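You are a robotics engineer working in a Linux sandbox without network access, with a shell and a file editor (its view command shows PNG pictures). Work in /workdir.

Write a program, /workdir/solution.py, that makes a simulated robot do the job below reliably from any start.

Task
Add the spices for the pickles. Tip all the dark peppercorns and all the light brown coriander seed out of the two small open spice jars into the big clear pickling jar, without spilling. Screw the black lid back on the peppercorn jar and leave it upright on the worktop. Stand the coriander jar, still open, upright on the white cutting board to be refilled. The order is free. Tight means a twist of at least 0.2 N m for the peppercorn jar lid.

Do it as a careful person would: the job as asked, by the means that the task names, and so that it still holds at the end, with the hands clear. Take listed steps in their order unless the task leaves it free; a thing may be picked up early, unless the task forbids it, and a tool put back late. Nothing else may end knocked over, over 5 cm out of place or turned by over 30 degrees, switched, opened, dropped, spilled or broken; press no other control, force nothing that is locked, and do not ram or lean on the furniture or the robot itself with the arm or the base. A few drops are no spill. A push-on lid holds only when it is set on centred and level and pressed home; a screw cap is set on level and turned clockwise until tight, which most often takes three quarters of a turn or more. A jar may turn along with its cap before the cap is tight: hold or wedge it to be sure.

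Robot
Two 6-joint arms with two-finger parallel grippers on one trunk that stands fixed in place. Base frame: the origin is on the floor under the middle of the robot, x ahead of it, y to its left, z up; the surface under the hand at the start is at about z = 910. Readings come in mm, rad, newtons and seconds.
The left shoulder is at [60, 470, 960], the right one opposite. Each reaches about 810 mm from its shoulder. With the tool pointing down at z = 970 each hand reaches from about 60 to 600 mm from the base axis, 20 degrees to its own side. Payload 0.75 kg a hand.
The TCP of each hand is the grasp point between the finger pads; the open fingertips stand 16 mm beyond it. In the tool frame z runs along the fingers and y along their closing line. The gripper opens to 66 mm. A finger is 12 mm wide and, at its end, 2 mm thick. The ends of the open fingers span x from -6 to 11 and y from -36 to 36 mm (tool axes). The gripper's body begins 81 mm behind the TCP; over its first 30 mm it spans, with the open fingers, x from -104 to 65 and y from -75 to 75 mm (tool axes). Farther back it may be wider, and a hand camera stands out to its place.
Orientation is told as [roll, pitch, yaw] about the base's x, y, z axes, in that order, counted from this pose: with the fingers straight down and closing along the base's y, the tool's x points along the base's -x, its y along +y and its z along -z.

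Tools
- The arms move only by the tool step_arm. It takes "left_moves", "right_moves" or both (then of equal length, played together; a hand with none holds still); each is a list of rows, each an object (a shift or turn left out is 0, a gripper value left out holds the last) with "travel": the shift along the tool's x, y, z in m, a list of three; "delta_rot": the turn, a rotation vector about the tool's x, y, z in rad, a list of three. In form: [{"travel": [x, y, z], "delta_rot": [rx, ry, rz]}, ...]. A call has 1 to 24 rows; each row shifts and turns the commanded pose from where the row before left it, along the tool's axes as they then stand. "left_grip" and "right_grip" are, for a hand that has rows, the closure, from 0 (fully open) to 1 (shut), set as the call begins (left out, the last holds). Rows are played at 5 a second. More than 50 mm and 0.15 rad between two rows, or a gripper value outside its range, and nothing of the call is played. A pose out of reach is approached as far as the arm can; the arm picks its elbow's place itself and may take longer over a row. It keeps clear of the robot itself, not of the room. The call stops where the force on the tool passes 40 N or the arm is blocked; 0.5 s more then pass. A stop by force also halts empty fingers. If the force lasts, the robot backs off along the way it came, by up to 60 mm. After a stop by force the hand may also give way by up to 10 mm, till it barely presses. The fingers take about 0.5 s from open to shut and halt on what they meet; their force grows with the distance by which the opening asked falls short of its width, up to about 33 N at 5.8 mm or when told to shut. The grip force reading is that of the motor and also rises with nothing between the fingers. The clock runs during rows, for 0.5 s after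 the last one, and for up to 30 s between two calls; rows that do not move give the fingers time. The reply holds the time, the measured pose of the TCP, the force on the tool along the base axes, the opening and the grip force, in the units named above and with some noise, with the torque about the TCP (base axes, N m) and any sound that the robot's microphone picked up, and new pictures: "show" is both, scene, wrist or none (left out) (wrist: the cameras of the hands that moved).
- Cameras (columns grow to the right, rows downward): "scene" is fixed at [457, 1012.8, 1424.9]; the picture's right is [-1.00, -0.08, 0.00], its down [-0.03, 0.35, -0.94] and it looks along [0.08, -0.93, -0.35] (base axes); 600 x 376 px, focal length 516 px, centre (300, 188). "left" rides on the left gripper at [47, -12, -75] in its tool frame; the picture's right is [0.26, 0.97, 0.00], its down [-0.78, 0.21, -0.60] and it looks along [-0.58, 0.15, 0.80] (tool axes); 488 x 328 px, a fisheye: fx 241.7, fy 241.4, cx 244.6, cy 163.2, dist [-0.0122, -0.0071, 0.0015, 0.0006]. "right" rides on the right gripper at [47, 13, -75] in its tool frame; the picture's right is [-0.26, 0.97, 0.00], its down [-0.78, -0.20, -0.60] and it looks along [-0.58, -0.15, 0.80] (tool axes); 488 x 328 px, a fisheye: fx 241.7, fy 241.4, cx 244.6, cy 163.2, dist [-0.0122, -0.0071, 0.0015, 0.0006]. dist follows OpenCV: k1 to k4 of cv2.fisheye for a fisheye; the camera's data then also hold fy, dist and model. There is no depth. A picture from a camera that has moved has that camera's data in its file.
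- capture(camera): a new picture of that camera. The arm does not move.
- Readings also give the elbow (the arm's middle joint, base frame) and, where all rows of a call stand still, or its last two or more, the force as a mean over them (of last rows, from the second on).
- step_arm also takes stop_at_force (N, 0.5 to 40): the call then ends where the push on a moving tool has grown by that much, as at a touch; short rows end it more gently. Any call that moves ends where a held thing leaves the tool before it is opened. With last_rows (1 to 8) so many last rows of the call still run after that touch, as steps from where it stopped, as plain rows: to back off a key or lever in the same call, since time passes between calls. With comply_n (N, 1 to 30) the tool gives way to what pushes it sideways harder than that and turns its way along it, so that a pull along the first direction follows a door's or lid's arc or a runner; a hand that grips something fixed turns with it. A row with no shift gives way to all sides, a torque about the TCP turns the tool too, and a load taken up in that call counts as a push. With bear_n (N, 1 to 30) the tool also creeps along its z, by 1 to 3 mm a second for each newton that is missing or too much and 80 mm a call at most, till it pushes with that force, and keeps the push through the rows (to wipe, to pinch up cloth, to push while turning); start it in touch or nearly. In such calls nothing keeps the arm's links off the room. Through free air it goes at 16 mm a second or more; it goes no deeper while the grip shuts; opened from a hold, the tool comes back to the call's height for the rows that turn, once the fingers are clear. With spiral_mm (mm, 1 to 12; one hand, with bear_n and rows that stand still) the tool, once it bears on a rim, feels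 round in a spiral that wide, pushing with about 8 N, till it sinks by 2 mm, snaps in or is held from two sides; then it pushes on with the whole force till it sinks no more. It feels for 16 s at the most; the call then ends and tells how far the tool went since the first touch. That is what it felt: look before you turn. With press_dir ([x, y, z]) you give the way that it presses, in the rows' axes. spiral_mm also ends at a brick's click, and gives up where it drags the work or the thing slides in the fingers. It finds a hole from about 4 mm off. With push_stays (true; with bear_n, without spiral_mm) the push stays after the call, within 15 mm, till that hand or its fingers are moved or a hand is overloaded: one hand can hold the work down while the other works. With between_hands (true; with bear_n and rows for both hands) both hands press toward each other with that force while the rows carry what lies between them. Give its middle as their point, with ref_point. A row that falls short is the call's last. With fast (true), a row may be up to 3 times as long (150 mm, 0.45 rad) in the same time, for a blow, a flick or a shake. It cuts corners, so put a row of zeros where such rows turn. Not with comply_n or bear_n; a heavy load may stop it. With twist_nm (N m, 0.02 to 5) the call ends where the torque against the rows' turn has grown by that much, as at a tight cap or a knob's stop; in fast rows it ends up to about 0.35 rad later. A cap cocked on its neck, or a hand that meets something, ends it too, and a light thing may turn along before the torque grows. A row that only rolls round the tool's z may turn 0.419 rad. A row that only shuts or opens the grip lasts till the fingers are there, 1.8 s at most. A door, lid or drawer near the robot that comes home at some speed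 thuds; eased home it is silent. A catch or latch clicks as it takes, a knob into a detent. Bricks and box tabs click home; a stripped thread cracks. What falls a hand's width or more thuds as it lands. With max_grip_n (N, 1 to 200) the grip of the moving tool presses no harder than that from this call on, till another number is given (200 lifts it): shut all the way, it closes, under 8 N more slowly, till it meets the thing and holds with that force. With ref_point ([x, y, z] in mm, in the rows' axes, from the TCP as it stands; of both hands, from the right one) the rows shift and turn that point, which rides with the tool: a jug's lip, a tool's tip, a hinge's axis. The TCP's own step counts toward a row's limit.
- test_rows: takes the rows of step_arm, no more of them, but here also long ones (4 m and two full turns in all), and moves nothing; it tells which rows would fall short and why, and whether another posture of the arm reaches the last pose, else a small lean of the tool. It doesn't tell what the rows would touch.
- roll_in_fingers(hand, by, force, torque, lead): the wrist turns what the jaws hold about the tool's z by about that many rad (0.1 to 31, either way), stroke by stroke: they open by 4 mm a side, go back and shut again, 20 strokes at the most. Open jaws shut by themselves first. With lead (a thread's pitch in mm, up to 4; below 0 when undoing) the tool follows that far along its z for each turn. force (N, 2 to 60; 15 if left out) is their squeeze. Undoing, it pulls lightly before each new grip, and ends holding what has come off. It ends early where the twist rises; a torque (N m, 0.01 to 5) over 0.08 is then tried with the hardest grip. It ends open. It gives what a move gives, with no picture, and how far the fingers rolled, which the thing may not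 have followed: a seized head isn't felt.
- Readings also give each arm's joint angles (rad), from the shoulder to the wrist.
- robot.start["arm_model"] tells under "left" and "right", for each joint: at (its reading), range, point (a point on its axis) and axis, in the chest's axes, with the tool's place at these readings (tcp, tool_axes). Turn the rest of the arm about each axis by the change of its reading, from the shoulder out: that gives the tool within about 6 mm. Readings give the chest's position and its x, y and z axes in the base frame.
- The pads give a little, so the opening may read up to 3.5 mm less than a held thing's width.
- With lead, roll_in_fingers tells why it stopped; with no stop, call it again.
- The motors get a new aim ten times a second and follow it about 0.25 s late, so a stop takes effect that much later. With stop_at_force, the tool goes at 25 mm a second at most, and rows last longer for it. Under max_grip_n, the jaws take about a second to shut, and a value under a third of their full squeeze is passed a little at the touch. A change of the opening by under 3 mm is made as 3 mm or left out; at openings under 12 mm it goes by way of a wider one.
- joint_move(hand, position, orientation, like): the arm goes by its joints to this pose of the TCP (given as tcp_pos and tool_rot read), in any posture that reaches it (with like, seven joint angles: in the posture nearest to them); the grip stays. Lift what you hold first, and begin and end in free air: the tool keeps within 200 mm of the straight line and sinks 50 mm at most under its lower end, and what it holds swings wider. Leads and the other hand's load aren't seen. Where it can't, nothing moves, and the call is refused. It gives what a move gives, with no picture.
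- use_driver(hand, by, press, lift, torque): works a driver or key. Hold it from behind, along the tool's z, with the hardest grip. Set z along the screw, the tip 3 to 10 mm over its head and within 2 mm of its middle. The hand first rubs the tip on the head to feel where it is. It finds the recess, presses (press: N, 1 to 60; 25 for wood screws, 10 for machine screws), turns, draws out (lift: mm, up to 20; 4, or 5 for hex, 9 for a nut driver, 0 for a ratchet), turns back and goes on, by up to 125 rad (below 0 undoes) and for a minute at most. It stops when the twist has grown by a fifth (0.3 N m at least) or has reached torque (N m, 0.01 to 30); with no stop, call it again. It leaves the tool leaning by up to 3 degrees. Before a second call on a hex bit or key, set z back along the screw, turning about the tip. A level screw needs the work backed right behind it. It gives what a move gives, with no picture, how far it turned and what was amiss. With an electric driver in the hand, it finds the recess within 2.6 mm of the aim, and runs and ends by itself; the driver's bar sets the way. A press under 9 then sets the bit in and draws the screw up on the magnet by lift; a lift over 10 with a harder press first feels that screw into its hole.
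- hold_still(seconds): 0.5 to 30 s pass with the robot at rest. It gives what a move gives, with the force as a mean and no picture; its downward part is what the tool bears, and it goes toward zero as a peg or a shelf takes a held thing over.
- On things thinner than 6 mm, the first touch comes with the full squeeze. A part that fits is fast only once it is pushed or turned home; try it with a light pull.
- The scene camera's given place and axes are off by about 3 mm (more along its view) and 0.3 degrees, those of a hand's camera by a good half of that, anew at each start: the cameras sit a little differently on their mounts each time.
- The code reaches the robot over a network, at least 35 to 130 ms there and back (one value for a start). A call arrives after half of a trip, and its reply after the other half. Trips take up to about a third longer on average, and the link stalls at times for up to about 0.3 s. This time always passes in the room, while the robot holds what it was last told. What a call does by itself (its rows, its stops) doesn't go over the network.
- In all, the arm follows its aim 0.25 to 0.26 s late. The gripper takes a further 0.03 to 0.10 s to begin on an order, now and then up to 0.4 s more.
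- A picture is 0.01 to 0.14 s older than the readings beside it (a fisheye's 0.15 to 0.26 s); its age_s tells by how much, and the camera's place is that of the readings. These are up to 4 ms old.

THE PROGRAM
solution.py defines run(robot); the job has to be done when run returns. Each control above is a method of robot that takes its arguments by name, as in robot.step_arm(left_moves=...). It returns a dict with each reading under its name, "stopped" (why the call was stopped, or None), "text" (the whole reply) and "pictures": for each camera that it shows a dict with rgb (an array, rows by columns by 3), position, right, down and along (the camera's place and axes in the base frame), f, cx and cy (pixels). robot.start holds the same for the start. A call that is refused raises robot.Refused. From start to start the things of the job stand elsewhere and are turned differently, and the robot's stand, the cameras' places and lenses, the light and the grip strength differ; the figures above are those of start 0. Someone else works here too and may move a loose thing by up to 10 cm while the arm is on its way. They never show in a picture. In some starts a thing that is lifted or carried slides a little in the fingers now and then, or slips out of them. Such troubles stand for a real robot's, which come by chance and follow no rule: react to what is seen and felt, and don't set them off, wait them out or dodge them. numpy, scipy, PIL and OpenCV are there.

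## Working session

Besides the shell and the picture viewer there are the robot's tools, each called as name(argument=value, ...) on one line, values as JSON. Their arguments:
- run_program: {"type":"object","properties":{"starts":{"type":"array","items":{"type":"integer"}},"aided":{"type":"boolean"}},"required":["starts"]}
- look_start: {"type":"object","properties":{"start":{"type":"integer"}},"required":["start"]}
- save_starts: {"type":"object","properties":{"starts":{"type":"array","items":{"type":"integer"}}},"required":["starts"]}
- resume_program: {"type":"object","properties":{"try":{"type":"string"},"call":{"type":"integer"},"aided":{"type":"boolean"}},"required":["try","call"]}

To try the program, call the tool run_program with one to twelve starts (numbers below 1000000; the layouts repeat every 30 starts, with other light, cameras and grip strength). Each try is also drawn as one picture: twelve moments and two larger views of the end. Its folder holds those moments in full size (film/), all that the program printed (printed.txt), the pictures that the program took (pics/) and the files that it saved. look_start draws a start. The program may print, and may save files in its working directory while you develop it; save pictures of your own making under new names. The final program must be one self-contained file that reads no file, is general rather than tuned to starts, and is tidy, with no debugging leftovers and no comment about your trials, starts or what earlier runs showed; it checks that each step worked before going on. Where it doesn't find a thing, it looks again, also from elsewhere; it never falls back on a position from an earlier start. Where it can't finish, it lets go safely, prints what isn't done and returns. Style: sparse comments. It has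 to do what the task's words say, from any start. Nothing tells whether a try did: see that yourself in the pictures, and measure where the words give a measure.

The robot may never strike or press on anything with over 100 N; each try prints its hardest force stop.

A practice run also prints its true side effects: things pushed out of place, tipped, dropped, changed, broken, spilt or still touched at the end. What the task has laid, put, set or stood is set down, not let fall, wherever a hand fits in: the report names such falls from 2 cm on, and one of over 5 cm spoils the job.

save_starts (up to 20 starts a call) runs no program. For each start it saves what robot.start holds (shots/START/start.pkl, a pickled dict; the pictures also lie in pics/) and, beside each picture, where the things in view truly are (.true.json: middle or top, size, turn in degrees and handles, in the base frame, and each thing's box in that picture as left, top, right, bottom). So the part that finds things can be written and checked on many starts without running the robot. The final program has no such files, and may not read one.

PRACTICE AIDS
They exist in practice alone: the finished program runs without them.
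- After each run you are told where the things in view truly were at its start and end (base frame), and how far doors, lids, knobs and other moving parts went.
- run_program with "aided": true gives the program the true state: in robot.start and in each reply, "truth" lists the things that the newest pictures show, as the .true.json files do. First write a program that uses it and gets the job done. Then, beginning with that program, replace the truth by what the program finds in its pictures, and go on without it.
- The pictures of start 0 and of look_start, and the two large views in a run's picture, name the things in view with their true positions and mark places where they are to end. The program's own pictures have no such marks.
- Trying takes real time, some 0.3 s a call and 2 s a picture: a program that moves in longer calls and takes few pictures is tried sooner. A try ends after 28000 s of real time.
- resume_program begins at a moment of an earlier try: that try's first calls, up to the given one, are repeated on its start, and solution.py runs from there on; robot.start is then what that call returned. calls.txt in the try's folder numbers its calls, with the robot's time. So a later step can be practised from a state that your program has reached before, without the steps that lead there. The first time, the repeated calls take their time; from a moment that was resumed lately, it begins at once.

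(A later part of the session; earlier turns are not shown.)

```bash
cd /workdir; ls; ls dev dev/src; wc -l dev/src/*
```

```text
__pycache__
dev
mont.py
pics
runs
shots
solution.py
start0
tab.py
dev:
build.sh
cal.pkl
devwrap.py
exp1.py
exp10.py
exp2.py
exp3.py
exp4.py
exp5.py
exp6.py
exp7.py
exp8.py
exp9.py
kin.py
lib.py
sheet.py
src
t1.py
t10.py
t11.py
t12.py
t13.py
t14.py
t15.py
t16.py
t17.py
t2.py
t3.py
t4.py
t5.py
t6.py
t7.py
t8.py
t9.py
v.pkl
vis0.py

dev/src:
a_geom.py
b_view.py
c_arm.py
d_scene.py
e_job.py
  140 dev/src/a_geom.py
  222 dev/src/b_view.py
  114 dev/src/c_arm.py
   71 dev/src/d_scene.py
   16 dev/src/e_job.py
  563 total
```

```bash
cd /workdir; cat dev/src/a_geom.py dev/src/b_view.py
```

```text
"""Tip two spice jars into the pickling jar, cap the peppercorn jar, stand the other on the board.

Lengths are in mm. The arms are first calibrated on the worktop's own pattern; all later places are
in that corrected frame.
"""
import itertools
import math

import cv2
import numpy as np
from scipy import ndimage, optimize
from scipy.spatial.transform import Rotation

DEG = math.pi / 180
UP = np.array([0.0, 0.0, 1.0])
FINGERS_DOWN = np.diag([-1.0, 1.0, -1.0])
TOP = 910.0


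class Trouble(Exception):
    """A step cannot be done or did not work."""


# ---------------------------------------------------------------- geometry

def unit(v):
    v = np.asarray(v, float)
    return v / np.linalg.norm(v, axis=-1, keepdims=True)


def rot(v):
    return cv2.Rodrigues(np.array(v, float))[0]


def rotvec(R):
    return Rotation.from_matrix(R).as_rotvec()


def pose(R, p):
    T = np.eye(4)
    T[:3, :3] = R
    T[:3, 3] = p
    return T


def inv(T):
    return pose(T[:3, :3].T, -T[:3, :3].T @ T[:3, 3])


def apply(T, points):
    return np.asarray(points, float) @ T[:3, :3].T + T[:3, 3]


def shifted(T, d):
    return pose(T[:3, :3], T[:3, 3] + d)


def nudged(T, d):
    return pose(rot(d[3:]) @ T[:3, :3], T[:3, 3] + d[:3])


def difference(A, B):
    """The shift and turn that `nudged` needs to bring B to A."""
    return np.r_[A[:3, 3] - B[:3, 3], rotvec(A[:3, :3] @ B[:3, :3].T)]


def at(xy, height):
    return np.array([xy[0], xy[1], TOP + height])


def heading(azimuth):
    return np.array([math.cos(azimuth), math.sin(azimuth), 0.0])


def tool_frame(azimuth, dip, roll=0.0):
    """Fingers toward `azimuth` and `dip` below level; at roll 0 the hand camera is underneath."""
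    return rot(UP * azimuth) @ rot([0, dip + math.pi / 2, 0]) @ rot(UP * roll)


def line(A, B, step=20.0, turn=0.1):
    """Poses from A (left out) straight to B."""
    d = difference(B, A)
    n = max(1, math.ceil(np.linalg.norm(d[:3]) / step), math.ceil(np.linalg.norm(d[3:]) / turn))
    return [nudged(A, d * k / n) for k in range(1, n + 1)]


def about_y(a):
    c, s = math.cos(a), math.sin(a)
    return np.array([[c, 0, s], [0, 1, 0], [-s, 0, c]])


def about_z(a):
    c, s = math.cos(a), math.sin(a)
    return np.array([[c, -s, 0], [s, c, 0], [0, 0, 1]])


class Chain:
    """An elbow-up arm with a spherical wrist.

    Angles: heading, upper arm from the vertical, elbow, forearm roll, wrist bend, tool roll.
    """

    def __init__(self, model, chest):
        joints = [k for k, axis in enumerate(model["axis"]) if np.linalg.norm(axis) > 0.5]
        points = np.array(model["point"])[joints] + chest
        tcp = np.array(model["tcp"]) + chest
        self.shoulder = points[1]
        self.upper, self.fore, self.tool = np.linalg.norm(
            np.diff([points[1], points[2], points[4], tcp], axis=0), axis=1)
        u, _, vt = np.linalg.svd(np.array(model["tool_axes"]).T)
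        self.home = self.inverse(pose(u @ vt, tcp))
        turns = np.array([rotvec(self.forward(self.home + 0.1 * step)[:3, :3] @ (u @ vt).T)
                          for step in np.eye(6)])
        sign = np.sign(np.sum(turns * np.array(model["axis"])[joints], axis=1))
        travel = np.array(model["range"])[joints] - np.array(model["at"])[joints][:, None]
        self.low, self.high = np.sort(self.home[:, None] + sign[:, None] * travel, axis=1).T

    def links(self, a):
        """Elbow, wrist and tool pose."""
        plane = about_z(a[0])
        elbow = self.shoulder + self.upper * (plane @ about_y(a[1]))[:, 2]
        forearm = plane @ about_y(a[1] + a[2])
        wrist = elbow + self.fore * forearm[:, 2]
        R = forearm @ about_z(a[3]) @ about_y(a[4]) @ about_z(a[5])
        return elbow, wrist, pose(R, wrist + self.tool * R[:, 2])

    def forward(self, a):
        return self.links(a)[2]

    def inverse(self, T):
        """Angles with the wrist bent forward; out of reach, the elbow comes back straight."""
        x, y, z = T[:3, 3] - self.tool * T[:3, 2] - self.shoulder
        out = math.hypot(x, y)
        cosine = (out ** 2 + z ** 2 - self.upper ** 2 - self.fore ** 2) / (2 * self.upper * self.fore)
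        elbow = math.acos(max(-1.0, min(1.0, cosine)))
        lean = math.atan2(out, z) - math.atan2(self.fore * math.sin(elbow),
                                               self.upper + self.fore * math.cos(elbow))
        W = (about_z(math.atan2(y, x)) @ about_y(lean + elbow)).T @ T[:3, :3]
        return np.array([math.atan2(y, x), lean, elbow, math.atan2(W[1, 2], W[0, 2]),
                         math.acos(max(-1.0, min(1.0, W[2, 2]))), math.atan2(W[2, 1], -W[2, 0])])


# ---------------------------------------------------------------- pictures

class View:
    """A hand camera's picture, with the camera's best known pose T."""

    def __init__(self, picture, arm, angles):
        self.arm, self.angles = arm, angles
        self.T = arm.camera(angles)
        self.rgb = np.ascontiguousarray(picture["rgb"][..., :3])
        self.gray = cv2.cvtColor(self.rgb, cv2.COLOR_RGB2GRAY).astype(np.float32)
        self.focal = np.array([picture["f"], picture.get("fy", picture["f"])])
        self.centre = np.array([picture["cx"], picture["cy"]])
        self.dist = np.array(picture.get("dist", np.zeros(4)))
        self.colour = blur(np.log(self.rgb + 15.0), 0.7)
        self.edges = edge_field(self.colour)

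    def stretch(self, angle):
        k, square = self.dist, angle * angle
        return 1 + square * (k[0] + square * (k[1] + square * (k[2] + square * k[3])))

    def local(self, points):
        return (points - self.T[:3, 3]) @ self.T[:3, :3]

    def project(self, points):
        p = self.local(points)
        off = np.hypot(p[..., 0], p[..., 1]) + 1e-9
        angle = np.arctan2(off, p[..., 2])
        scale = angle * self.stretch(np.minimum(angle, 1.3)) / off
        return p[..., :2] * scale[..., None] * self.focal + self.centre

    def rays(self, pixels):
        """Directions in the base frame."""
        m = (pixels - self.centre) / self.focal
        off = np.linalg.norm(m, axis=-1) + 1e-9
        angle = off
        for _ in range(4):
            angle = off / self.stretch(angle)
        return np.concatenate([m * (np.sin(angle) / off)[..., None], np.cos(angle)[..., None]],
                              -1) @ self.T[:3, :3].T

    def sample(self, image, points):
        """The image's values at a 2-D array of points, and which of them the fingers leave in view."""
        pixels = self.project(points).astype(np.float32)
        return (cv2.remap(image, pixels, None, cv2.INTER_LINEAR),
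                cv2.remap(self.arm.window, pixels, None, cv2.INTER_NEAREST) > 0)


class Grid:
    """Square cells on a level plane; rows run along x."""

    def __init__(self, low, high, cell):
        self.low, self.cell = np.array(low, float), cell
        self.xy = np.dstack(np.meshgrid(np.arange(low[0], high[0], cell),
                                        np.arange(low[1], high[1], cell), indexing="ij"))
        self.shape = self.xy.shape[:2]

    def points(self, height=0.0):
        return np.dstack([self.xy, np.full(self.shape, TOP + height)])

    def place(self, index):
        return self.low + self.cell * np.asarray(index, float)

    def index(self, xy):
        return (np.asarray(xy)[..., :2] - self.low) / self.cell

    def flatten(self, view, image, height=0.0):
        """The image as seen from straight above, and where that is to be trusted."""
        points = self.points(height)
        values, seen = view.sample(image, points)
        return values, seen & (unit(view.T[:3, 3] - points)[..., 2] > 0.4)


WORKTOP = Grid((200, -760), (900, 640), 2.0)


def blur(image, sigma):
    return cv2.GaussianBlur(np.asarray(image, np.float32), (0, 0), sigma)


def local_mean(image, seen, sigma):
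    return blur(image * seen, sigma) / (blur(seen, sigma) + 1e-4)


def disc(radius):
    return cv2.getStructuringElement(cv2.MORPH_ELLIPSE, (2 * int(radius) + 1,) * 2)


def shrunk(mask, radius):
    return cv2.erode(mask.astype(np.uint8), disc(radius), borderValue=0) > 0


def grown(mask, radius):
    return cv2.dilate(mask.astype(np.uint8), disc(radius)) > 0


def edge_field(colour):
    """At each pixel the edge's direction, with its angle doubled, as long as the edge stands out."""
    gx, gy = cv2.Sobel(colour, -1, 1, 0) / 8, cv2.Sobel(colour, -1, 0, 1) / 8
    xx, xy, yy = (blur(product.mean(axis=2), 0.6) for product in (gx * gx, gx * gy, gy * gy))
    field = np.dstack([yy - xx, -2 * xy]) / (xx + yy + 0.05 ** 2 + 0.5 * blur(xx + yy, 4))[..., None]
    return field - 0.7 * blur(field, 5)


def pattern(gray, seen):
    """The fine pattern of a flattened picture, whatever its brightness."""
    log = np.log(gray + 10)
    return (local_mean(log, seen, 0.7) - local_mean(log, seen, 6)) * seen


def finger_window(views):
    """Pixels that the open fingers and the lens hood leave free: the others are dark in every view."""
    bright = np.percentile([blur(v.gray, 1) / np.percentile(v.gray, 80) for v in views], 85, axis=0)
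    dark = grown(shrunk(bright < 0.42, 3), 3).astype(np.uint8)
    for outline in cv2.findContours(dark, cv2.RETR_EXTERNAL, cv2.CHAIN_APPROX_SIMPLE)[0]:
        if cv2.boundingRect(outline)[2] < dark.shape[1] / 2:
            cv2.fillConvexPoly(dark, cv2.convexHull(outline), 1)
    return shrunk(dark == 0, 3).astype(np.uint8)


# ---------------------------------------------------------------- calibration

ERROR_SPREAD = np.r_[np.array([2, 1, 1, 5, 2, 4]) * DEG,        # joint zeros
                     5, 5, 12, np.array([0.5, 0.5, 0.1]) * DEG,  # place of the arm's foot
                     2, 2, 2, np.full(3, 0.25 * DEG)]            # camera on its mount
VIEW_SPREAD = np.repeat([0.6, 0.1 * DEG], 3)


def worktop_features(view):
    gray, seen = WORKTOP.flatten(view, view.gray)
    image = np.clip(128 + 250 * pattern(gray, seen), 0, 255).astype(np.uint8)
    finder = cv2.SIFT_create(1200, contrastThreshold=0.03, sigma=1.2, enable_precise_upscale=True)
    keys, looks = finder.detectAndCompute(image, shrunk(seen, 4).astype(np.uint8))
    return WORKTOP.place(np.reshape([key.pt[::-1] for key in keys], (-1, 2))), looks


def shared_points(views, reach):
    """For each two views, the rays along which both see the same specks of the worktop."""
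    features = [worktop_features(view) for view in views]
    pairs = []
    for i, j in itertools.combinations(range(len(views)), 2):
        (a, looks_a), (b, looks_b) = features[i], features[j]
        if min(len(a), len(b)) < 20:
            continue
        near = (np.linalg.norm(a[:, None] - b[None], axis=2) < reach).astype(np.uint8)
        found = [m[0] for m in cv2.BFMatcher().knnMatch(looks_a, looks_b, 2, mask=near)
                 if m and m[0].distance < min(280, 0.8 * m[-1].distance if len(m) > 1 else 280)]
        if len(found) < 15:
            continue
        a, b = a[[m.queryIdx for m in found]], b[[m.trainIdx for m in found]]
        good = cv2.findHomography(a, b, cv2.RANSAC, 2.5)[1].ravel() > 0
        if good.sum() >= 15:
            rays = [unit(views[k].local(np.c_[xy[good], np.full(good.sum(), TOP)]))
                    for k, xy in ((i, a), (j, b))]
            pairs.append((i, j, *rays))
    return pairs


def on_worktop(camera, rays):
    d = rays @ camera[:3, :3].T
    return camera[:3, 3] + d * ((TOP - camera[2, 3]) / d[:, 2])[:, None]


def mismatch(A, B, rays_a, rays_b):
    """How far, in about pixels, camera B's rays miss where camera A's rays meet the worktop."""
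    return 240 * (unit((on_worktop(A, rays_a) - B[:3, 3]) @ B[:3, :3]) - rays_b)


def adjust(arms, views, pairs, slacks):
    """Fit the arms' errors and the views' poses so that the shared points agree."""
    first = 6 * len(views)
    size = len(ERROR_SPREAD)
    steps = np.diag(VIEW_SPREAD / 100)
    for slack in slacks:
        H = np.zeros((first + size * len(arms),) * 2)
        g = np.zeros(len(H))

        def add(columns, J, residual, weight=1.0):
            H[np.ix_(columns, columns)] += (J.T * weight) @ J
            g[columns] += (J.T * weight) @ residual

        own = {arm: first + size * k + np.arange(size) for k, arm in enumerate(arms)}
        for arm in arms:
            add(own[arm], np.diag(1 / ERROR_SPREAD), arm.error / ERROR_SPREAD)
        for k, view in enumerate(views):
            model = view.arm.camera(view.angles)
            J = np.transpose([difference(view.arm.camera(view.angles, view.arm.error + step), model)
                              for step in np.diag(ERROR_SPREAD / 100)]) / (ERROR_SPREAD / 100)
            add(np.r_[6 * k:6 * k + 6, own[view.arm]], np.c_[np.eye(6), -J] / VIEW_SPREAD[:, None],
                difference(view.T, model) / VIEW_SPREAD)
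        misses = []
        for i, j, a, b in pairs:
            A, B = views[i].T, views[j].T
            miss = mismatch(A, B, a, b)
            moved = ([mismatch(nudged(A, step), B, a, b) for step in steps]
                     + [mismatch(A, nudged(B, step), a, b) for step in steps])
            J = (np.array(moved) - miss).reshape(12, -1).T / np.tile(VIEW_SPREAD / 100, 2)
            misses.append(np.linalg.norm(miss, axis=1))
            add(np.r_[6 * i:6 * i + 6, 6 * j:6 * j + 6], J, miss.ravel(),
                np.repeat(1 / (1 + (misses[-1] / slack) ** 2), 3))
        change = -np.linalg.solve(H, g)
        for k, view in enumerate(views):
            view.T = nudged(view.T, change[6 * k:6 * k + 6])
        for arm in arms:
            arm.error = arm.error + change[own[arm]]
    return float(np.median(np.concatenate(misses)))


def calibrate(arms, views):
    """Fit the arms' errors; returns the specks that were seen to lie in the worktop's plane."""
    for arm in arms:
        arm.window = finger_window([view for view in views if view.arm is arm])
    for reach, slacks in ((200, (50, 20, 5, 2, 1)), (12, (2, 1, 0.5, 0.5))):
        pairs = shared_points(views, reach)
        if len(pairs) < len(views):
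            raise Trouble("the worktop's pattern is not seen well enough to calibrate the arms")
        miss = adjust(arms, views, pairs, slacks)
    if miss > 1:
        raise Trouble("the pictures of the worktop do not agree")
    return np.vstack([on_worktop(views[i].T, a)[np.linalg.norm(mismatch(views[i].T, views[j].T, a, b), axis=1) < 1]
                      for i, j, a, b in pairs])
```

```bash
cd /workdir; cat dev/src/c_arm.py dev/src/d_scene.py dev/src/e_job.py; cat dev/build.sh dev/devwrap.py dev/lib.py
```

```text
# ---------------------------------------------------------------- one arm

DROOP = np.array([0, 13, -4, 0, 5, 0]) / 1000   # how far each joint rests from its aim, rad
STICK = np.array([2.5, 13, 6, 3, 4, 3]) / 1000  # and how far friction holds it back


class Arm:
    def __init__(self, robot, name):
        start = robot.start
        self.robot, self.name = robot, name
        self.chain = Chain(start["arm_model"][name], np.array(start["chest position"]))
        self.side = float(np.sign(self.chain.shoulder[1]))
        self.error = np.zeros(len(ERROR_SPREAD))
        self.window = None
        self.note(start)
        self.forget_aim()
        picture = start["pictures"][name]
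        u, _, vt = np.linalg.svd(np.column_stack([picture[k] for k in ("right", "down", "along")]))
        self.mount = inv(self.read) @ pose(u @ vt, picture["position"])

    def note(self, reply):
        self.reply = reply
        turn = Rotation.from_euler("xyz", reply[self.name + "_tool_rot"]).as_matrix()
        self.read = pose(turn @ FINGERS_DOWN, reply[self.name + "_tcp_pos"])
        self.angles = self.chain.inverse(self.read)
        self.width = reply[self.name + "_gripper_width"]

    def foot(self, error):
        R = rot(error[9:12])
        return pose(R, self.chain.shoulder - R @ self.chain.shoulder + error[6:9])

    def tool(self, angles=None, error=None):
        """Where the tool truly is when the motors read these angles."""
        angles = self.angles if angles is None else angles
        error = self.error if error is None else error
        return self.foot(error) @ self.chain.forward(angles + error[:6])

    def camera(self, angles, error=None):
        error = self.error if error is None else error
        return self.tool(angles, error) @ nudged(self.mount, error[12:])

    def solve(self, T):
        """The motor angles that put the tool truly at T."""
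        return self.chain.inverse(inv(self.foot(self.error)) @ T) - self.error[:6]


    def forget_aim(self):
        """After the robot has steered by itself, carry on from where the tool stands."""
        self.goal, self.aim = self.angles, self.read
        self.way, self.trim = np.zeros(6), DROOP.copy()

    def rows(self, path):
        """Rows through these motor angles, each aimed past its goal by the joints' friction."""
        rows = []
        for angles in path:
            if (angles < self.chain.low).any() or (angles > self.chain.high).any() or abs(angles - self.goal).max() > 1:
                raise Trouble(f"out of reach {np.degrees(angles)}")
            change = angles - self.goal
            self.way = np.where(np.abs(change) > 4e-4, np.sign(change), self.way)
            self.goal = angles
            for T in line(self.aim, self.chain.forward(angles - DROOP + self.way * STICK + self.trim), 48, 0.145):
                step = inv(self.aim) @ T
                rows.append({"travel": (step[:3, 3] / 1000).tolist(),
                             "delta_rot": rotvec(step[:3, :3]).tolist()})
                self.aim = T
        return rows

    def play(self, rows, **options):
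        """Says why the rows were stopped early, if they were."""
        for k in range(0, len(rows), 24):
            self.note(self.robot.step_arm(**{self.name + "_moves": rows[k:k + 24]}, **options))
            if self.reply["stopped"]:
                self.forget_aim()
                raise Trouble(self.reply["text"])
        return None

    def follow(self, poses, **options):
        return self.play(self.rows([self.solve(T) for T in poses]), **options)

    def move(self, T, step=20.0, turn=0.1, **options):
        return self.follow(line(self.tool(self.goal), T, step, turn), **options)

    def swing(self, angles):
        return self.play(self.rows(sweep(self.goal, angles)))

    def settle(self, within=1.5, tries=6):
        """Correct the aim until the tool stands at its goal."""
        goal = self.goal
        for _ in range(tries):
            miss = goal - self.angles
            off = difference(self.tool(goal), self.tool())
            if np.linalg.norm(off[:3]) < within and np.linalg.norm(off[3:]) < within * 0.5 * DEG:
                break
            miss = np.where(np.abs(miss) > within * np.array([0.6, 0.6, 0.8, 2, 2, 3]) / 1000, miss, 0)
            self.trim = self.trim + miss
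            self.goal = goal - miss
            if self.play(self.rows([goal])):
                break
        return float(np.linalg.norm(self.tool(goal)[:3, 3] - self.tool()[:3, 3]))

    def grip(self, closure, **options):
        return self.play([{}] * 3, **{self.name + "_grip": closure}, **options)

    def look(self):
        self.play([{}], show="wrist")
        return View(self.reply["pictures"][self.name], self, self.angles)


def sweep(first, last):
    """Even steps of the joints."""
    n = max(1, math.ceil(np.linalg.norm((last - first) * [16, 16, 12, 9, 9, 8])))
    return np.linspace(first, last, n + 1)[1:]


# ---------------------------------------------------------------- the things

def ring(radius, height, count, span=180):
    """Points and tangents of a level circle, `span` degrees to each side of the viewer (at +x)."""
    a = ((np.arange(count) + 0.5) * 2 / count - 1) * span * DEG
    return np.c_[radius * np.cos(a), radius * np.sin(a), np.full(count, height), -np.sin(a), np.cos(a), 0 * a]


def flanks(low, high, count):
    """Points and tangents of both sides of a silhouette, from one (radius, height) to another."""
    side = np.c_[np.linspace((0, *low), (0, *high), count),
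                 np.tile(unit(np.subtract((0, *high), (0, *low))), (count, 1))]
    return np.vstack([side, side * [1, -1, 1, 1, -1, 1]])


class Thing:
    """A round thing: its bulk as (radius, height) drums, its edges, and where its tint shows."""

    def __init__(self, name, bulk, edges, tinted, plain, tint):
        self.name, self.bulk, self.tint = name, bulk, np.array(tint)
        self.edges, self.tinted, self.plain = np.vstack(edges), tinted[:, :3], plain[:, :3]
        self.foot = None

    def score(self, views, feet, axes=UP, tint=1.0):
        """How well the views agree with the thing standing at each of these feet."""
        feet, axes = np.broadcast_arrays(np.atleast_2d(feet), axes)
        total, weight = np.zeros((2, len(feet)))
        for view in views:
            middles = feet + axes * self.edges[:, 2].mean()
            eye = view.T[:3, 3] - middles
            far = np.linalg.norm(eye, axis=1)
            use = view.sample(view.gray, middles[:, None])[1][:, 0] & (far < 650)
            if not use.any():
                continue
            side = unit(np.cross(axes[use], eye[use]))
            frames = np.stack([np.cross(side, axes[use]), side, axes[use]], axis=1)
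            foot = feet[use, None]
            points = foot + self.edges[:, :3] @ frames
            dx, dy = unit(view.project(points + self.edges[:, 3:] @ frames) - view.project(points)).transpose(2, 0, 1)
            edge, seen = view.sample(view.edges, points)
            agree = np.mean(seen * (edge[..., 0] * (dx * dx - dy * dy) + edge[..., 1] * 2 * dx * dy), axis=1)
            if tint:
                (on, free_on), (off, free_off) = (view.sample(view.colour, foot + marks @ frames)
                                                  for marks in (self.tinted, self.plain))
                contrast = (on.mean(axis=1) - off.mean(axis=1)) @ self.tint
                agree += tint * np.minimum(contrast, 0.15) * (free_on.all(axis=1) & free_off.all(axis=1))
            near = np.minimum(1, (330 / far[use]) ** 2)
            total[use] += near * agree
            weight[use] += near * seen.mean(axis=1)
        return total / (weight + 0.15 * len(views))


GREEN = (-1.0, 2.0, -1.0)
SPICE_EDGES = [ring(18.6, 77.7, 20), ring(24, 43.5, 10), flanks((24, 47), (24, 61), 3),
               flanks((23, 66), (19.5, 73), 2), flanks((21.5, 8), (21.5, 20), 2)]
LID_EDGES = [ring(20, 15, 20), ring(20, 0, 8, 90)]


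def spice_jar(name, tint):
    return Thing(name, [(24, 93)], SPICE_EDGES, ring(18.6, 77.7, 8), flanks((32, 45), (30, 80), 3), tint)


def small_lid(name, tint):
    return Thing(name, [(20, 15)], LID_EDGES, ring(12, 15, 6), ring(30, 7, 8), tint)


def pickling_jar():
    return Thing("pickling jar", [(80, 150), (58, 190)], [ring(53, 189, 48)],
                 ring(53, 189, 16), ring(66, 189, 16), (-0.2, 0, 0.1))


SURVEY = [  # x, y to the arm's side, z, azimuth inward, dip, roll
    (380, 340, 1210, -30, 80, 120), (260, 550, 1320, 0, 60, 100), (440, 250, 1260, 10, 50, 120),
    (360, 110, 1280, 40, 50, 120), (330, 250, 1320, -10, 50, 110), (220, 60, 1250, 60, 60, -110),
    (400, 210, 1250, 100, 50, -120), (350, 240, 1310, 80, 50, -120)]


def survey(arm):
    views = []
    for x, y, z, azimuth, dip, roll in SURVEY:
        R = tool_frame(-arm.side * azimuth * DEG, dip * DEG, arm.side * roll * DEG)
        arm.swing(arm.solve(pose(R, [x, arm.side * y, z])))
        views.append(arm.look())
    arm.swing(arm.chain.home)
    return views
#!/bin/bash
cd /workdir/dev
cat src/[a-y]_*.py $1 devwrap.py > ../solution.py && python3 -m py_compile ../solution.py


import pickle, traceback
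class Recorder:
    def __init__(s, robot):
        s.r = robot; s.Refused = robot.Refused; s.old = []
        if 'REPLAY' in globals() and REPLAY:
            s.old = pickle.load(open(f'/workdir/runs/{REPLAY[0]}/log.pkl', 'rb'))[:REPLAY[1] + 1]
        s.start = s.old[0][2] if s.old else robot.start
        s.log = [('start', {}, dict(s.start))]
    def __getattr__(s, n):
        f = getattr(s.r, n)
        def g(**k):
            if len(s.log) < len(s.old):
                assert s.old[len(s.log)][0] == n and list(s.old[len(s.log)][1]) == list(k), (len(s.log), n, list(k))
                r = s.old[len(s.log)][2]
            else: r = f(**k)
            s.log.append((n, k, dict(r))); return r
        return g
_F = None
def dbg(*a):
    global _F
    if _F is None: _F = open('dbg.txt', 'w')
    with np.printoptions(precision=1, suppress=True, linewidth=200):
        print(*a, file=_F, flush=True)
_run = run
def run(robot):
    global _F
    _F = None
    r = Recorder(robot)
    try: _run(r)
    except Exception: traceback.print_exc(); dbg(traceback.format_exc())
    finally: pickle.dump(r.log, open('log.pkl', 'wb'))
import glob,pickle,time,json,os,sys
for _f in sorted(glob.glob('/workdir/dev/src/[a-y]_*.py')): exec(compile(open(_f).read(),_f,'exec'))
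from sheet import sheet
np.set_printoptions(linewidth=200,suppress=True,precision=2)
class Fake:
    def __init__(s,st): s.start=st
def load(run,calib=True):
    L=pickle.load(open(f'/workdir/runs/{run}/log.pkl','rb')); st=L[0][2]
    arms=[Arm(Fake(st),h) for h in('left','right')]
    V=[]
    for k,(n,kw,r) in enumerate(L):
        for a in arms:
            if a.name in r.get('pictures',{}):
                a.note(r); v=View(r['pictures'][a.name],a,a.angles); v.call=k; v.truth=r.get('truth'); v.width=a.width; V.append(v)
    cache=f'/workdir/runs/{run}/cal.pkl'
    if os.path.exists(cache):
        c=pickle.load(open(cache,'rb'))
        for a,(e,w) in zip(arms,c[0]): a.error,a.window=e,w
        for v,T in zip(V,c[1]): v.T=T
        if len(c)>2: L[0][1]['specks']=c[2]
    else:
        L[0][1]['specks']=sp=calibrate(arms,V[:18]); pickle.dump(([(a.error,a.window) for a in arms],[v.T for v in V[:18]],sp),open(cache,'wb'))
    for v in V[18:]: v.T=v.arm.camera(v.angles)
    return L,arms,V
def circ(c,r,n=60):
    t=np.linspace(0,2*np.pi,n); return np.asarray(c)+r*np.c_[np.cos(t),np.sin(t),0*t]
def crop(v,curves,size=400,gamma=0.6,pad=1.3):
    px=[v.project(c) for c in curves]; A=np.vstack(px); c=(A.max(0)+A.min(0))/2; s=size/(pad*(A.max(0)-A.min(0)).max())
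    M=np.array([[s,0,size/2-s*c[0]],[0,s,size/2-s*c[1]]]); im=cv2.warpAffine(v.rgb,M,(size,size),flags=cv2.INTER_CUBIC)
    im=(255*(im/255.)**gamma).astype(np.uint8)[...,::-1].copy()
    for p in px:
        for q in (p*s+M[:,2]): cv2.circle(im,(int(round(q[0])),int(round(q[1]))),1,(0,255,0),-1)
    return im
def truth_of(L,k=None):
    d={}
    for n,kw,r in (L if k is None else L[:k+1]):
        for t in r.get('truth',[]) or []:
            if 'centre' in t: d[t['name']]=t
    return d
STARTS=[3,6,7,9,11,14,17,19,22,23,25,28]
```

```bash
cd /workdir; cat dev/t17.py; echo ------; cat dev/t16.py; echo -----; cat dev/exp10.py; echo ----; cat dev/exp4.py; echo -----; cat dev/exp9.py
```

```text
exec(open('lib.py').read())
things={'peppercorn jar':spice_jar('p',(-.1,-.2,0.05)),'coriander jar':spice_jar('c',GREEN),'peppercorn jar lid':small_lid('l',(-.1,-.4,.35)),'coriander jar lid':small_lid('g',np.array(GREEN)*.3),'pickling jar':pickling_jar()}
G=Grid((260,-420),(680,460),4.0)
for s in sys.argv[1:]:
    L,arms,V=load(f'015_start{s}'); tr=truth_of(L); out=[]; t0=time.time()
    for k,th in things.items():
        m=th.score(V,G.points().reshape(-1,3)).reshape(G.shape)
        pk=ndimage.maximum_filter(m,13)==m; idx=np.argwhere(pk); idx=idx[np.argsort(-m[pk])][:3]
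        def nm(i):
            p=G.place(i); n=min(tr,key=lambda n:np.linalg.norm(p-tr[n]['centre'][:2])); e=np.linalg.norm(p-tr[n]['centre'][:2])
            return ('*' if n==k and e<30 else ''.join(w[0] for w in n.split()) if e<30 else '?')+'%.2f'%m[tuple(i)]
        out.append(' '.join(nm(i) for i in idx))
    print(s,'%.0fs'%(time.time()-t0),' | '.join(out),flush=True)
------
exec(open('lib.py').read())
import warnings; warnings.simplefilter('ignore')
ims=[]
for s in STARTS[::2]+[23,28]:
    L,arms,V=load(f'015_start{s}'); sp=L[0][1]['specks']
    m=np.zeros(WORKTOP.shape,np.uint8); i=np.round(WORKTOP.index(sp)).astype(int); ok=((i>=0)&(i<WORKTOP.shape)).all(1); m[tuple(i[ok].T)]=1
    st=[]
    for v in V:
        im,seen=WORKTOP.flatten(v,v.colour,10); g=seen&grown(m,5)
        im-=np.median(im[g],0); im[~seen]=np.nan; st.append(im)
    col=np.nan_to_num(np.nanmedian(st,0),nan=0)
    im=np.clip(128*np.exp(col),0,255).astype(np.uint8)
    b=blur(col,3); pale=(b[...,2]-b[...,0]>0.2)&(b.mean(2)>0.15); green=b@[-.5,1,-.5]>0.12
    for mk,c in ((pale,(255,0,0)),(green,(0,255,0))): im[mk&~shrunk(mk,1)]=c
    im[m>0]=(255,255,0)
    ims.append(im[::-1,::-1,::-1])
sheet(ims,'/workdir/pics/s.png',2,None,1)
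-----

def run(robot):
    arms=[Arm(robot,h) for h in('left','right')]
    for a in arms: survey(a)
----

def truth(robot):
    return {t['name']:np.array(t['centre']) for t in robot.start['truth'] if 'centre' in t}
def run(robot):
    tr=truth(robot)
    arms=[Arm(robot,h) for h in('left','right')]
    views=[View(robot.start['pictures'][a.name],a,a.angles) for a in arms]
    for a in arms: views+=survey(a); dbg('home',difference(a.read,a.chain.forward(a.goal))*[1,1,1,57,57,57])
    dbg(calibrate(arms,views))
    pickle.dump([a.error for a in arms],open('err.pkl','wb'))
    a,b=arms
    def rep(tag,a=a): dbg(tag,len(robot.log)-1,a.reply['t'],difference(a.tool(),a.tool(a.goal))*[1,1,1,57,57,57],'q',np.degrees(a.angles),'trim',1000*a.trim,a.reply['left_wrist_force'],a.width,a.reply['stopped'])
    P=tr['peppercorn jar']; J=tr['pickling jar']
    az=math.atan2(P[1]-470,P[0]-60)+0.4; dip=22*DEG; h=55
    G=pose(tool_frame(az,dip),at(P,h))
    pre=shifted(G,-70*G[:3,2])
    a.swing(a.solve(shifted(pre,[0,0,120]))); rep('swing')
    a.move(pre); rep('pre'); a.settle(); rep('settled'); a.look()
    b.swing(b.solve(pose(tool_frame(50*DEG,45*DEG,0),[330,-110,1220]))); b.look()
    a.move(G,step=10); rep('in'); a.settle(); rep('settled'); a.look()
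    a.grip(1); rep('grip'); a.look()
    jar=inv(a.tool())@pose(np.eye(3),at(P,0))
    a.move(shifted(G,[0,0,250])); rep('lift'); a.look()
    az=math.atan2(J[1]-470,J[0]-60)+0.4
    def pour(roll,z):
        R=tool_frame(az,15*DEG,roll*DEG); u=R@jar[:3,2]
        low=-unit(UP-u*u[2]); side=unit(np.cross(heading(az),UP))*np.sign(roll)
        if abs(roll)<30: low=side
        lip=R@apply(jar,[0,0,93])+16*low
        return pose(R,at(J,z)-12*side-lip)
    sg=-np.sign(a.solve(pour(1,300))[5])
    a.move(pour(sg,300)); rep('over'); a.settle(); a.look(); b.look()
    for roll,z in((30,290),(50,275),(70,260),(80,250),(90,245),(100,240),(110,240),(120,240),(130,240),(140,240),(150,240),(165,245)):
        a.move(pour(sg*roll,z),turn=0.05); rep(roll); a.play([{}]*3); a.look(); b.look(); dbg(a.reply['text'].split('\n')[-1])
    for roll,z in((120,245),(80,260),(40,290),(1,300)):
        a.move(pour(sg*roll,z))
    a.look(); b.look()
    a.move(shifted(G,[0,0,250])); a.move(shifted(G,[0,0,10])); a.settle(); rep('above'); a.move(shifted(G,[0,0,-2]),step=3); rep('down'); a.grip(0); a.move(pre); rep('out'); a.look()
-----

def truth(robot):
    return {t['name']:np.array(t['centre']) for t in robot.start['truth'] if 'centre' in t}
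def run(robot):
    tr=truth(robot)
    arms=[Arm(robot,h) for h in('left','right')]
    views=[View(robot.start['pictures'][a.name],a,a.angles) for a in arms]
    for a in arms: views+=survey(a); dbg('home',difference(a.read,a.chain.forward(a.goal))*[1,1,1,57,57,57])
    dbg(calibrate(arms,views))
    pickle.dump([a.error for a in arms],open('err.pkl','wb'))
    a,b=arms
    def rep(tag,a=a): dbg(tag,len(robot.log)-1,a.reply['t'],difference(a.tool(),a.tool(a.goal))*[1,1,1,57,57,57],'q',np.degrees(a.angles),'trim',1000*a.trim,a.reply['left_wrist_force'],a.width,a.reply['stopped'])
    P=tr['peppercorn jar']; J=tr['pickling jar']
    az=math.atan2(P[1]-470,P[0]-60)+0.4; dip=22*DEG; h=55
    G=pose(tool_frame(az,dip),at(P,h))
    pre=shifted(G,-70*G[:3,2])
    a.swing(a.solve(shifted(pre,[0,0,120]))); rep('swing')
    a.move(pre); rep('pre'); a.settle(); rep('settled'); a.look()
    b.swing(b.solve(pose(tool_frame(50*DEG,45*DEG,0),[330,-110,1220]))); b.look()
    a.move(G,step=10); rep('in'); a.settle(); rep('settled'); a.look()
    a.grip(1); rep('grip'); a.look()
    jar=inv(a.tool())@pose(np.eye(3),at(P,0))
    a.move(shifted(G,[0,0,250])); rep('lift'); a.look()
    az=math.atan2(J[1]-470,J[0]-60)+0.4
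    def pour(roll,z):
        R=tool_frame(az,15*DEG,roll*DEG); u=R@jar[:3,2]
        low=-unit(UP-u*u[2]); side=unit(np.cross(heading(az),UP))*np.sign(roll)
        if abs(roll)<30: low=side
        lip=R@apply(jar,[0,0,93])+16*low
        return pose(R,at(J,z)-12*side-lip)
    sg=-np.sign(a.solve(pour(1,300))[5])
    a.move(pour(sg,300)); rep('over'); a.settle(); a.look(); b.look()
    for roll,z in((30,290),(50,275),(70,260),(80,250),(90,245),(100,240),(110,240),(120,240),(130,240),(140,240),(150,240),(165,245)):
        a.move(pour(sg*roll,z),turn=0.05); rep(roll); a.play([{}]*3); a.look(); b.look(); dbg(a.reply['text'].split('\n')[-1])
    for roll,z in((120,245),(80,260),(40,290),(1,300)):
        a.move(pour(sg*roll,z))
    a.look(); b.look()
    b.swing(b.chain.home)
    S=np.array([315,100.]); az=math.atan2(S[1]-470,S[0]-60)+0.4
    G=pose(tool_frame(az,dip),at(S,h)); pre=shifted(G,-70*G[:3,2])
    a.move(shifted(G,[0,0,250])); a.move(shifted(G,[0,0,10])); a.settle(); rep('above'); a.move(shifted(G,[0,0,-2]),step=3); rep('down'); a.grip(0); a.move(pre); rep('out'); a.look()
    a.move(shifted(pre,[0,0,200]))
    Ld=tr['peppercorn jar lid']; az=math.atan2(J[1]-Ld[1],J[0]-Ld[0]); S=np.array([317,98.])
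    def down(az,xy,h,dip=90): return pose(tool_frame(az+math.pi,math.pi/2)@rot([0,(dip-90)*DEG,0]),at(xy,h))
    # right hand holds the jar
    bz=math.atan2(S[1]+470,S[0]-60)-0.5; H=pose(tool_frame(bz,12*DEG),at(S,58)); H=shifted(H,-3*H[:3,2]); hp=shifted(H,-60*heading(bz))
    b.swing(b.solve(shifted(hp,[0,0,130]))); b.move(hp); b.settle(); rep('b pre',b); b.look(); b.move(H,step=10); b.settle(); rep('b in',b); b.grip(1); rep('b grip',b); b.look()
    a.swing(a.solve(down(az,Ld,230))); a.look(); rep('over lid')
    def rep(tag,a=a):
        assert not a.reply["stopped"],a.reply["text"]
        r=a.reply; dbg(tag,len(robot.log)-1,r['t'],'tcp',a.tool()[:3,3],'err',difference(a.tool(),a.tool(a.goal))*[1,1,1,57,57,57],'F',r[a.name+'_wrist_force'],'M',r[a.name+'_ft_torque'],a.width,r['stopped'],r.get('sound'),[ (t['centre'],t['yaw'],t['tilt']) for t in r.get('truth',[]) if t['name'].startswith('pepperc')] if r.get('pictures') else '')
    K=down(az,Ld,8,106); K=shifted(K,-11.5*K[:3,2])
    a.move(shifted(K,-60*K[:3,2])); a.settle(); a.look(); rep('pre lid')
    a.move(K,step=8); a.settle(); a.look(); rep('at lid'); a.grip(1); a.look(); rep('grip')
    lid=inv(a.tool())@pose(np.eye(3),at(Ld,0)); S=np.array([315,101.])
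    def on(z,turn=0): return pose(about_z(turn*DEG),at(S,z))@inv(lid)
    a.move(shifted(K,-60*K[:3,2])); a.move(shifted(K,-60*K[:3,2]+[0,0,90]))
    L2=np.array([370,240.]); K2=shifted(K,np.r_[L2-Ld[:2],0]); a.move(shifted(K2,[0,0,100])); a.move(shifted(K2,[0,0,8])); a.settle(); a.move(shifted(K2,[0,0,-1]),step=3); a.grip(0); a.move(shifted(K2,[0,0,60])); a.look(); rep('lid down')
    L2=[np.array(t['centre']) for t in a.reply['truth'] if t['name']=='peppercorn jar lid'][0]
    b.grip(0); b.move(hp); H=pose(tool_frame(bz,5*DEG),at(S,63)); H=shifted(H,-4*H[:3,2]); hp=shifted(H,-60*heading(bz)+[0,0,5])
    b.move(hp); b.settle(); b.move(H,step=10); b.settle(); rep('b in',b); b.grip(1); b.look(); rep('b grip',b)
    K=down(0,L2,19); a.move(shifted(K,[0,0,100]))
    a.move(shifted(K,[0,0,60])); a.settle(); a.look(); a.move(K,step=8); a.settle(); a.grip(1); a.look(); rep('grip2')
    lid=inv(a.tool())@pose(np.eye(3),at(L2,0)); a.move(shifted(K,[0,0,150]))
    S=[np.array(t['centre']) for t in b.reply['truth'] if t['name']=='peppercorn jar'][0]
    a.move(on(150,90)); a.move(on(150,180));
    a.move(on(102,180),step=10); a.settle(1.0); a.look(); b.look(); rep('102')
    def raw(tag,r):
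        a.note(r); a.forget_aim(); dbg('>>',tag,[l for l in r['text'].split('\n') if not l.startswith(('left_','right_','chest','t:'))])
        a.note(robot.step_arm(left_moves=[{}],right_moves=[{}],show='wrist')); rep(tag); dbg('   roll',np.degrees(a.angles[5]))
    a.move(on(94,180),step=2)
    raw('spiral',robot.step_arm(left_moves=[{}]*4,bear_n=8,spiral_mm=8))
    for k in range(6):
        raw('turn',robot.step_arm(left_moves=[{'delta_rot':[0,0,0.1]}]*5,bear_n=8,twist_nm=0.3))
    for k in range(2):
        raw('back',robot.step_arm(left_moves=[{}]*3+[{'delta_rot':[0,0,-0.3]}]*10,left_grip=0.2))
        raw('grip',robot.step_arm(left_moves=[{}]*3,left_grip=1))
        for j in range(6):
            r=robot.step_arm(left_moves=[{'delta_rot':[0,0,0.1]}]*5,bear_n=3,twist_nm=0.35); raw('turn',r); dbg(r['left_ft_torque'][2],r['right_ft_torque'][2],r['left_tool_rot'][2])
            if r['stopped']: break
        if r['stopped']: break
    raw('roll',robot.roll_in_fingers(hand='left',by=3,torque=0.4,lead=3))
    b.grip(0); b.look(); rep('free',b)
REPLAY=('013_start0',198)
```

```bash
cd /workdir; ls runs; ls runs/015_start3; cat shots/0/pics/*scene*.true.json | head -c 5000; cat dev/sheet.py
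```

```text
003_start0
004_start0
004_start1
004_start2
005_start0
006_start0
007_start0
008_start0
009_start0
010_start0
011_start0
012_start0
013_start0
014_start0
015_start11
015_start14
015_start17
015_start19
015_start22
015_start23
015_start25
015_start28
015_start3
015_start6
015_start7
015_start9
cal.pkl
calls.txt
film
film.png
log.pkl
pics
printed.txt
solution.py
{"time_s": 0.0, "things": [{"name": "peppercorn jar", "centre": [492.0, 271.0, 956.0], "size": [48.0, 48.0, 93.0], "yaw": 98.0, "tilt": 0, "foot_top_z": [910.0, 1003.0], "box": [303, 268, 332, 328]}, {"name": "pickling jar", "centre": [494.0, 95.0, 1005.0], "size": [125.0, 125.0, 190.0], "yaw": -160.0, "tilt": 0, "foot_top_z": [910.0, 1100.0], "box": [286, 170, 360, 285]}, {"name": "coriander jar", "centre": [398.0, -175.0, 956.0], "size": [48.0, 48.0, 93.0], "yaw": -99.0, "tilt": 0, "foot_top_z": [910.0, 1003.0], "box": [355, 179, 376, 219]}, {"name": "peppercorn jar lid", "centre": [380.0, 170.0, 917.0], "size": [40.0, 40.0, 15.0], "yaw": -90.0, "tilt": 0, "foot_top_z": [910.0, 925.0], "box": [369, 279, 392, 297]}, {"name": "pickling cucumber", "centre": [610.0, -287.0, 934.0], "size": [80.0, 32.0, 30.0], "yaw": -132.0, "tilt": 7, "foot_top_z": [917.0, 952.0], "box": [272, 181, 293, 196]}, {"name": "top drawer", "centre": [509.0, 478.0, 784.0], "handles": [[264.0, 478.0, 802.0]], "moves": "slides", "axis": [-1.0, 0.0, 0.0], "now": 0.0, "shut_open": [0.0, 475.0]}, {"name": "jar lid", "centre": [650.0, 390.0, 916.0], "size": [125.0, 125.0, 12.0], "yaw": -90.0, "tilt": 0, "foot_top_z": [910.0, 922.0], "box": [164, 330, 249, 376]}]}import cv2,sys,numpy as np,glob,os
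def sheet(ims,out,cols=3,labels=None,sc=1):
    L=[]
    h=max(i.shape[0] for i in ims); w=max(i.shape[1] for i in ims)
    for k,im in enumerate(ims):
        if im.ndim==2: im=cv2.cvtColor(im,cv2.COLOR_GRAY2BGR)
        c=np.zeros((h,w,3),np.uint8); c[:im.shape[0],:im.shape[1]]=im
        if sc!=1: c=cv2.resize(c,None,fx=sc,fy=sc,interpolation=cv2.INTER_CUBIC if sc>1 else cv2.INTER_AREA)
        if labels: cv2.putText(c,str(labels[k]),(5,18),0,0.55,(0,255,255),2)
        L.append(c)
    while len(L)%cols: L.append(L[0]*0)
    cv2.imwrite(out,np.vstack([np.hstack(L[i:i+cols]) for i in range(0,len(L),cols)]))
if __name__=='__main__':
    fs=sys.argv[3:]
    sheet([cv2.imread(f) for f in fs],'/workdir/pics/s.png',int(sys.argv[1]),[os.path.basename(f)[:-4] for f in fs],float(sys.argv[2]))
```

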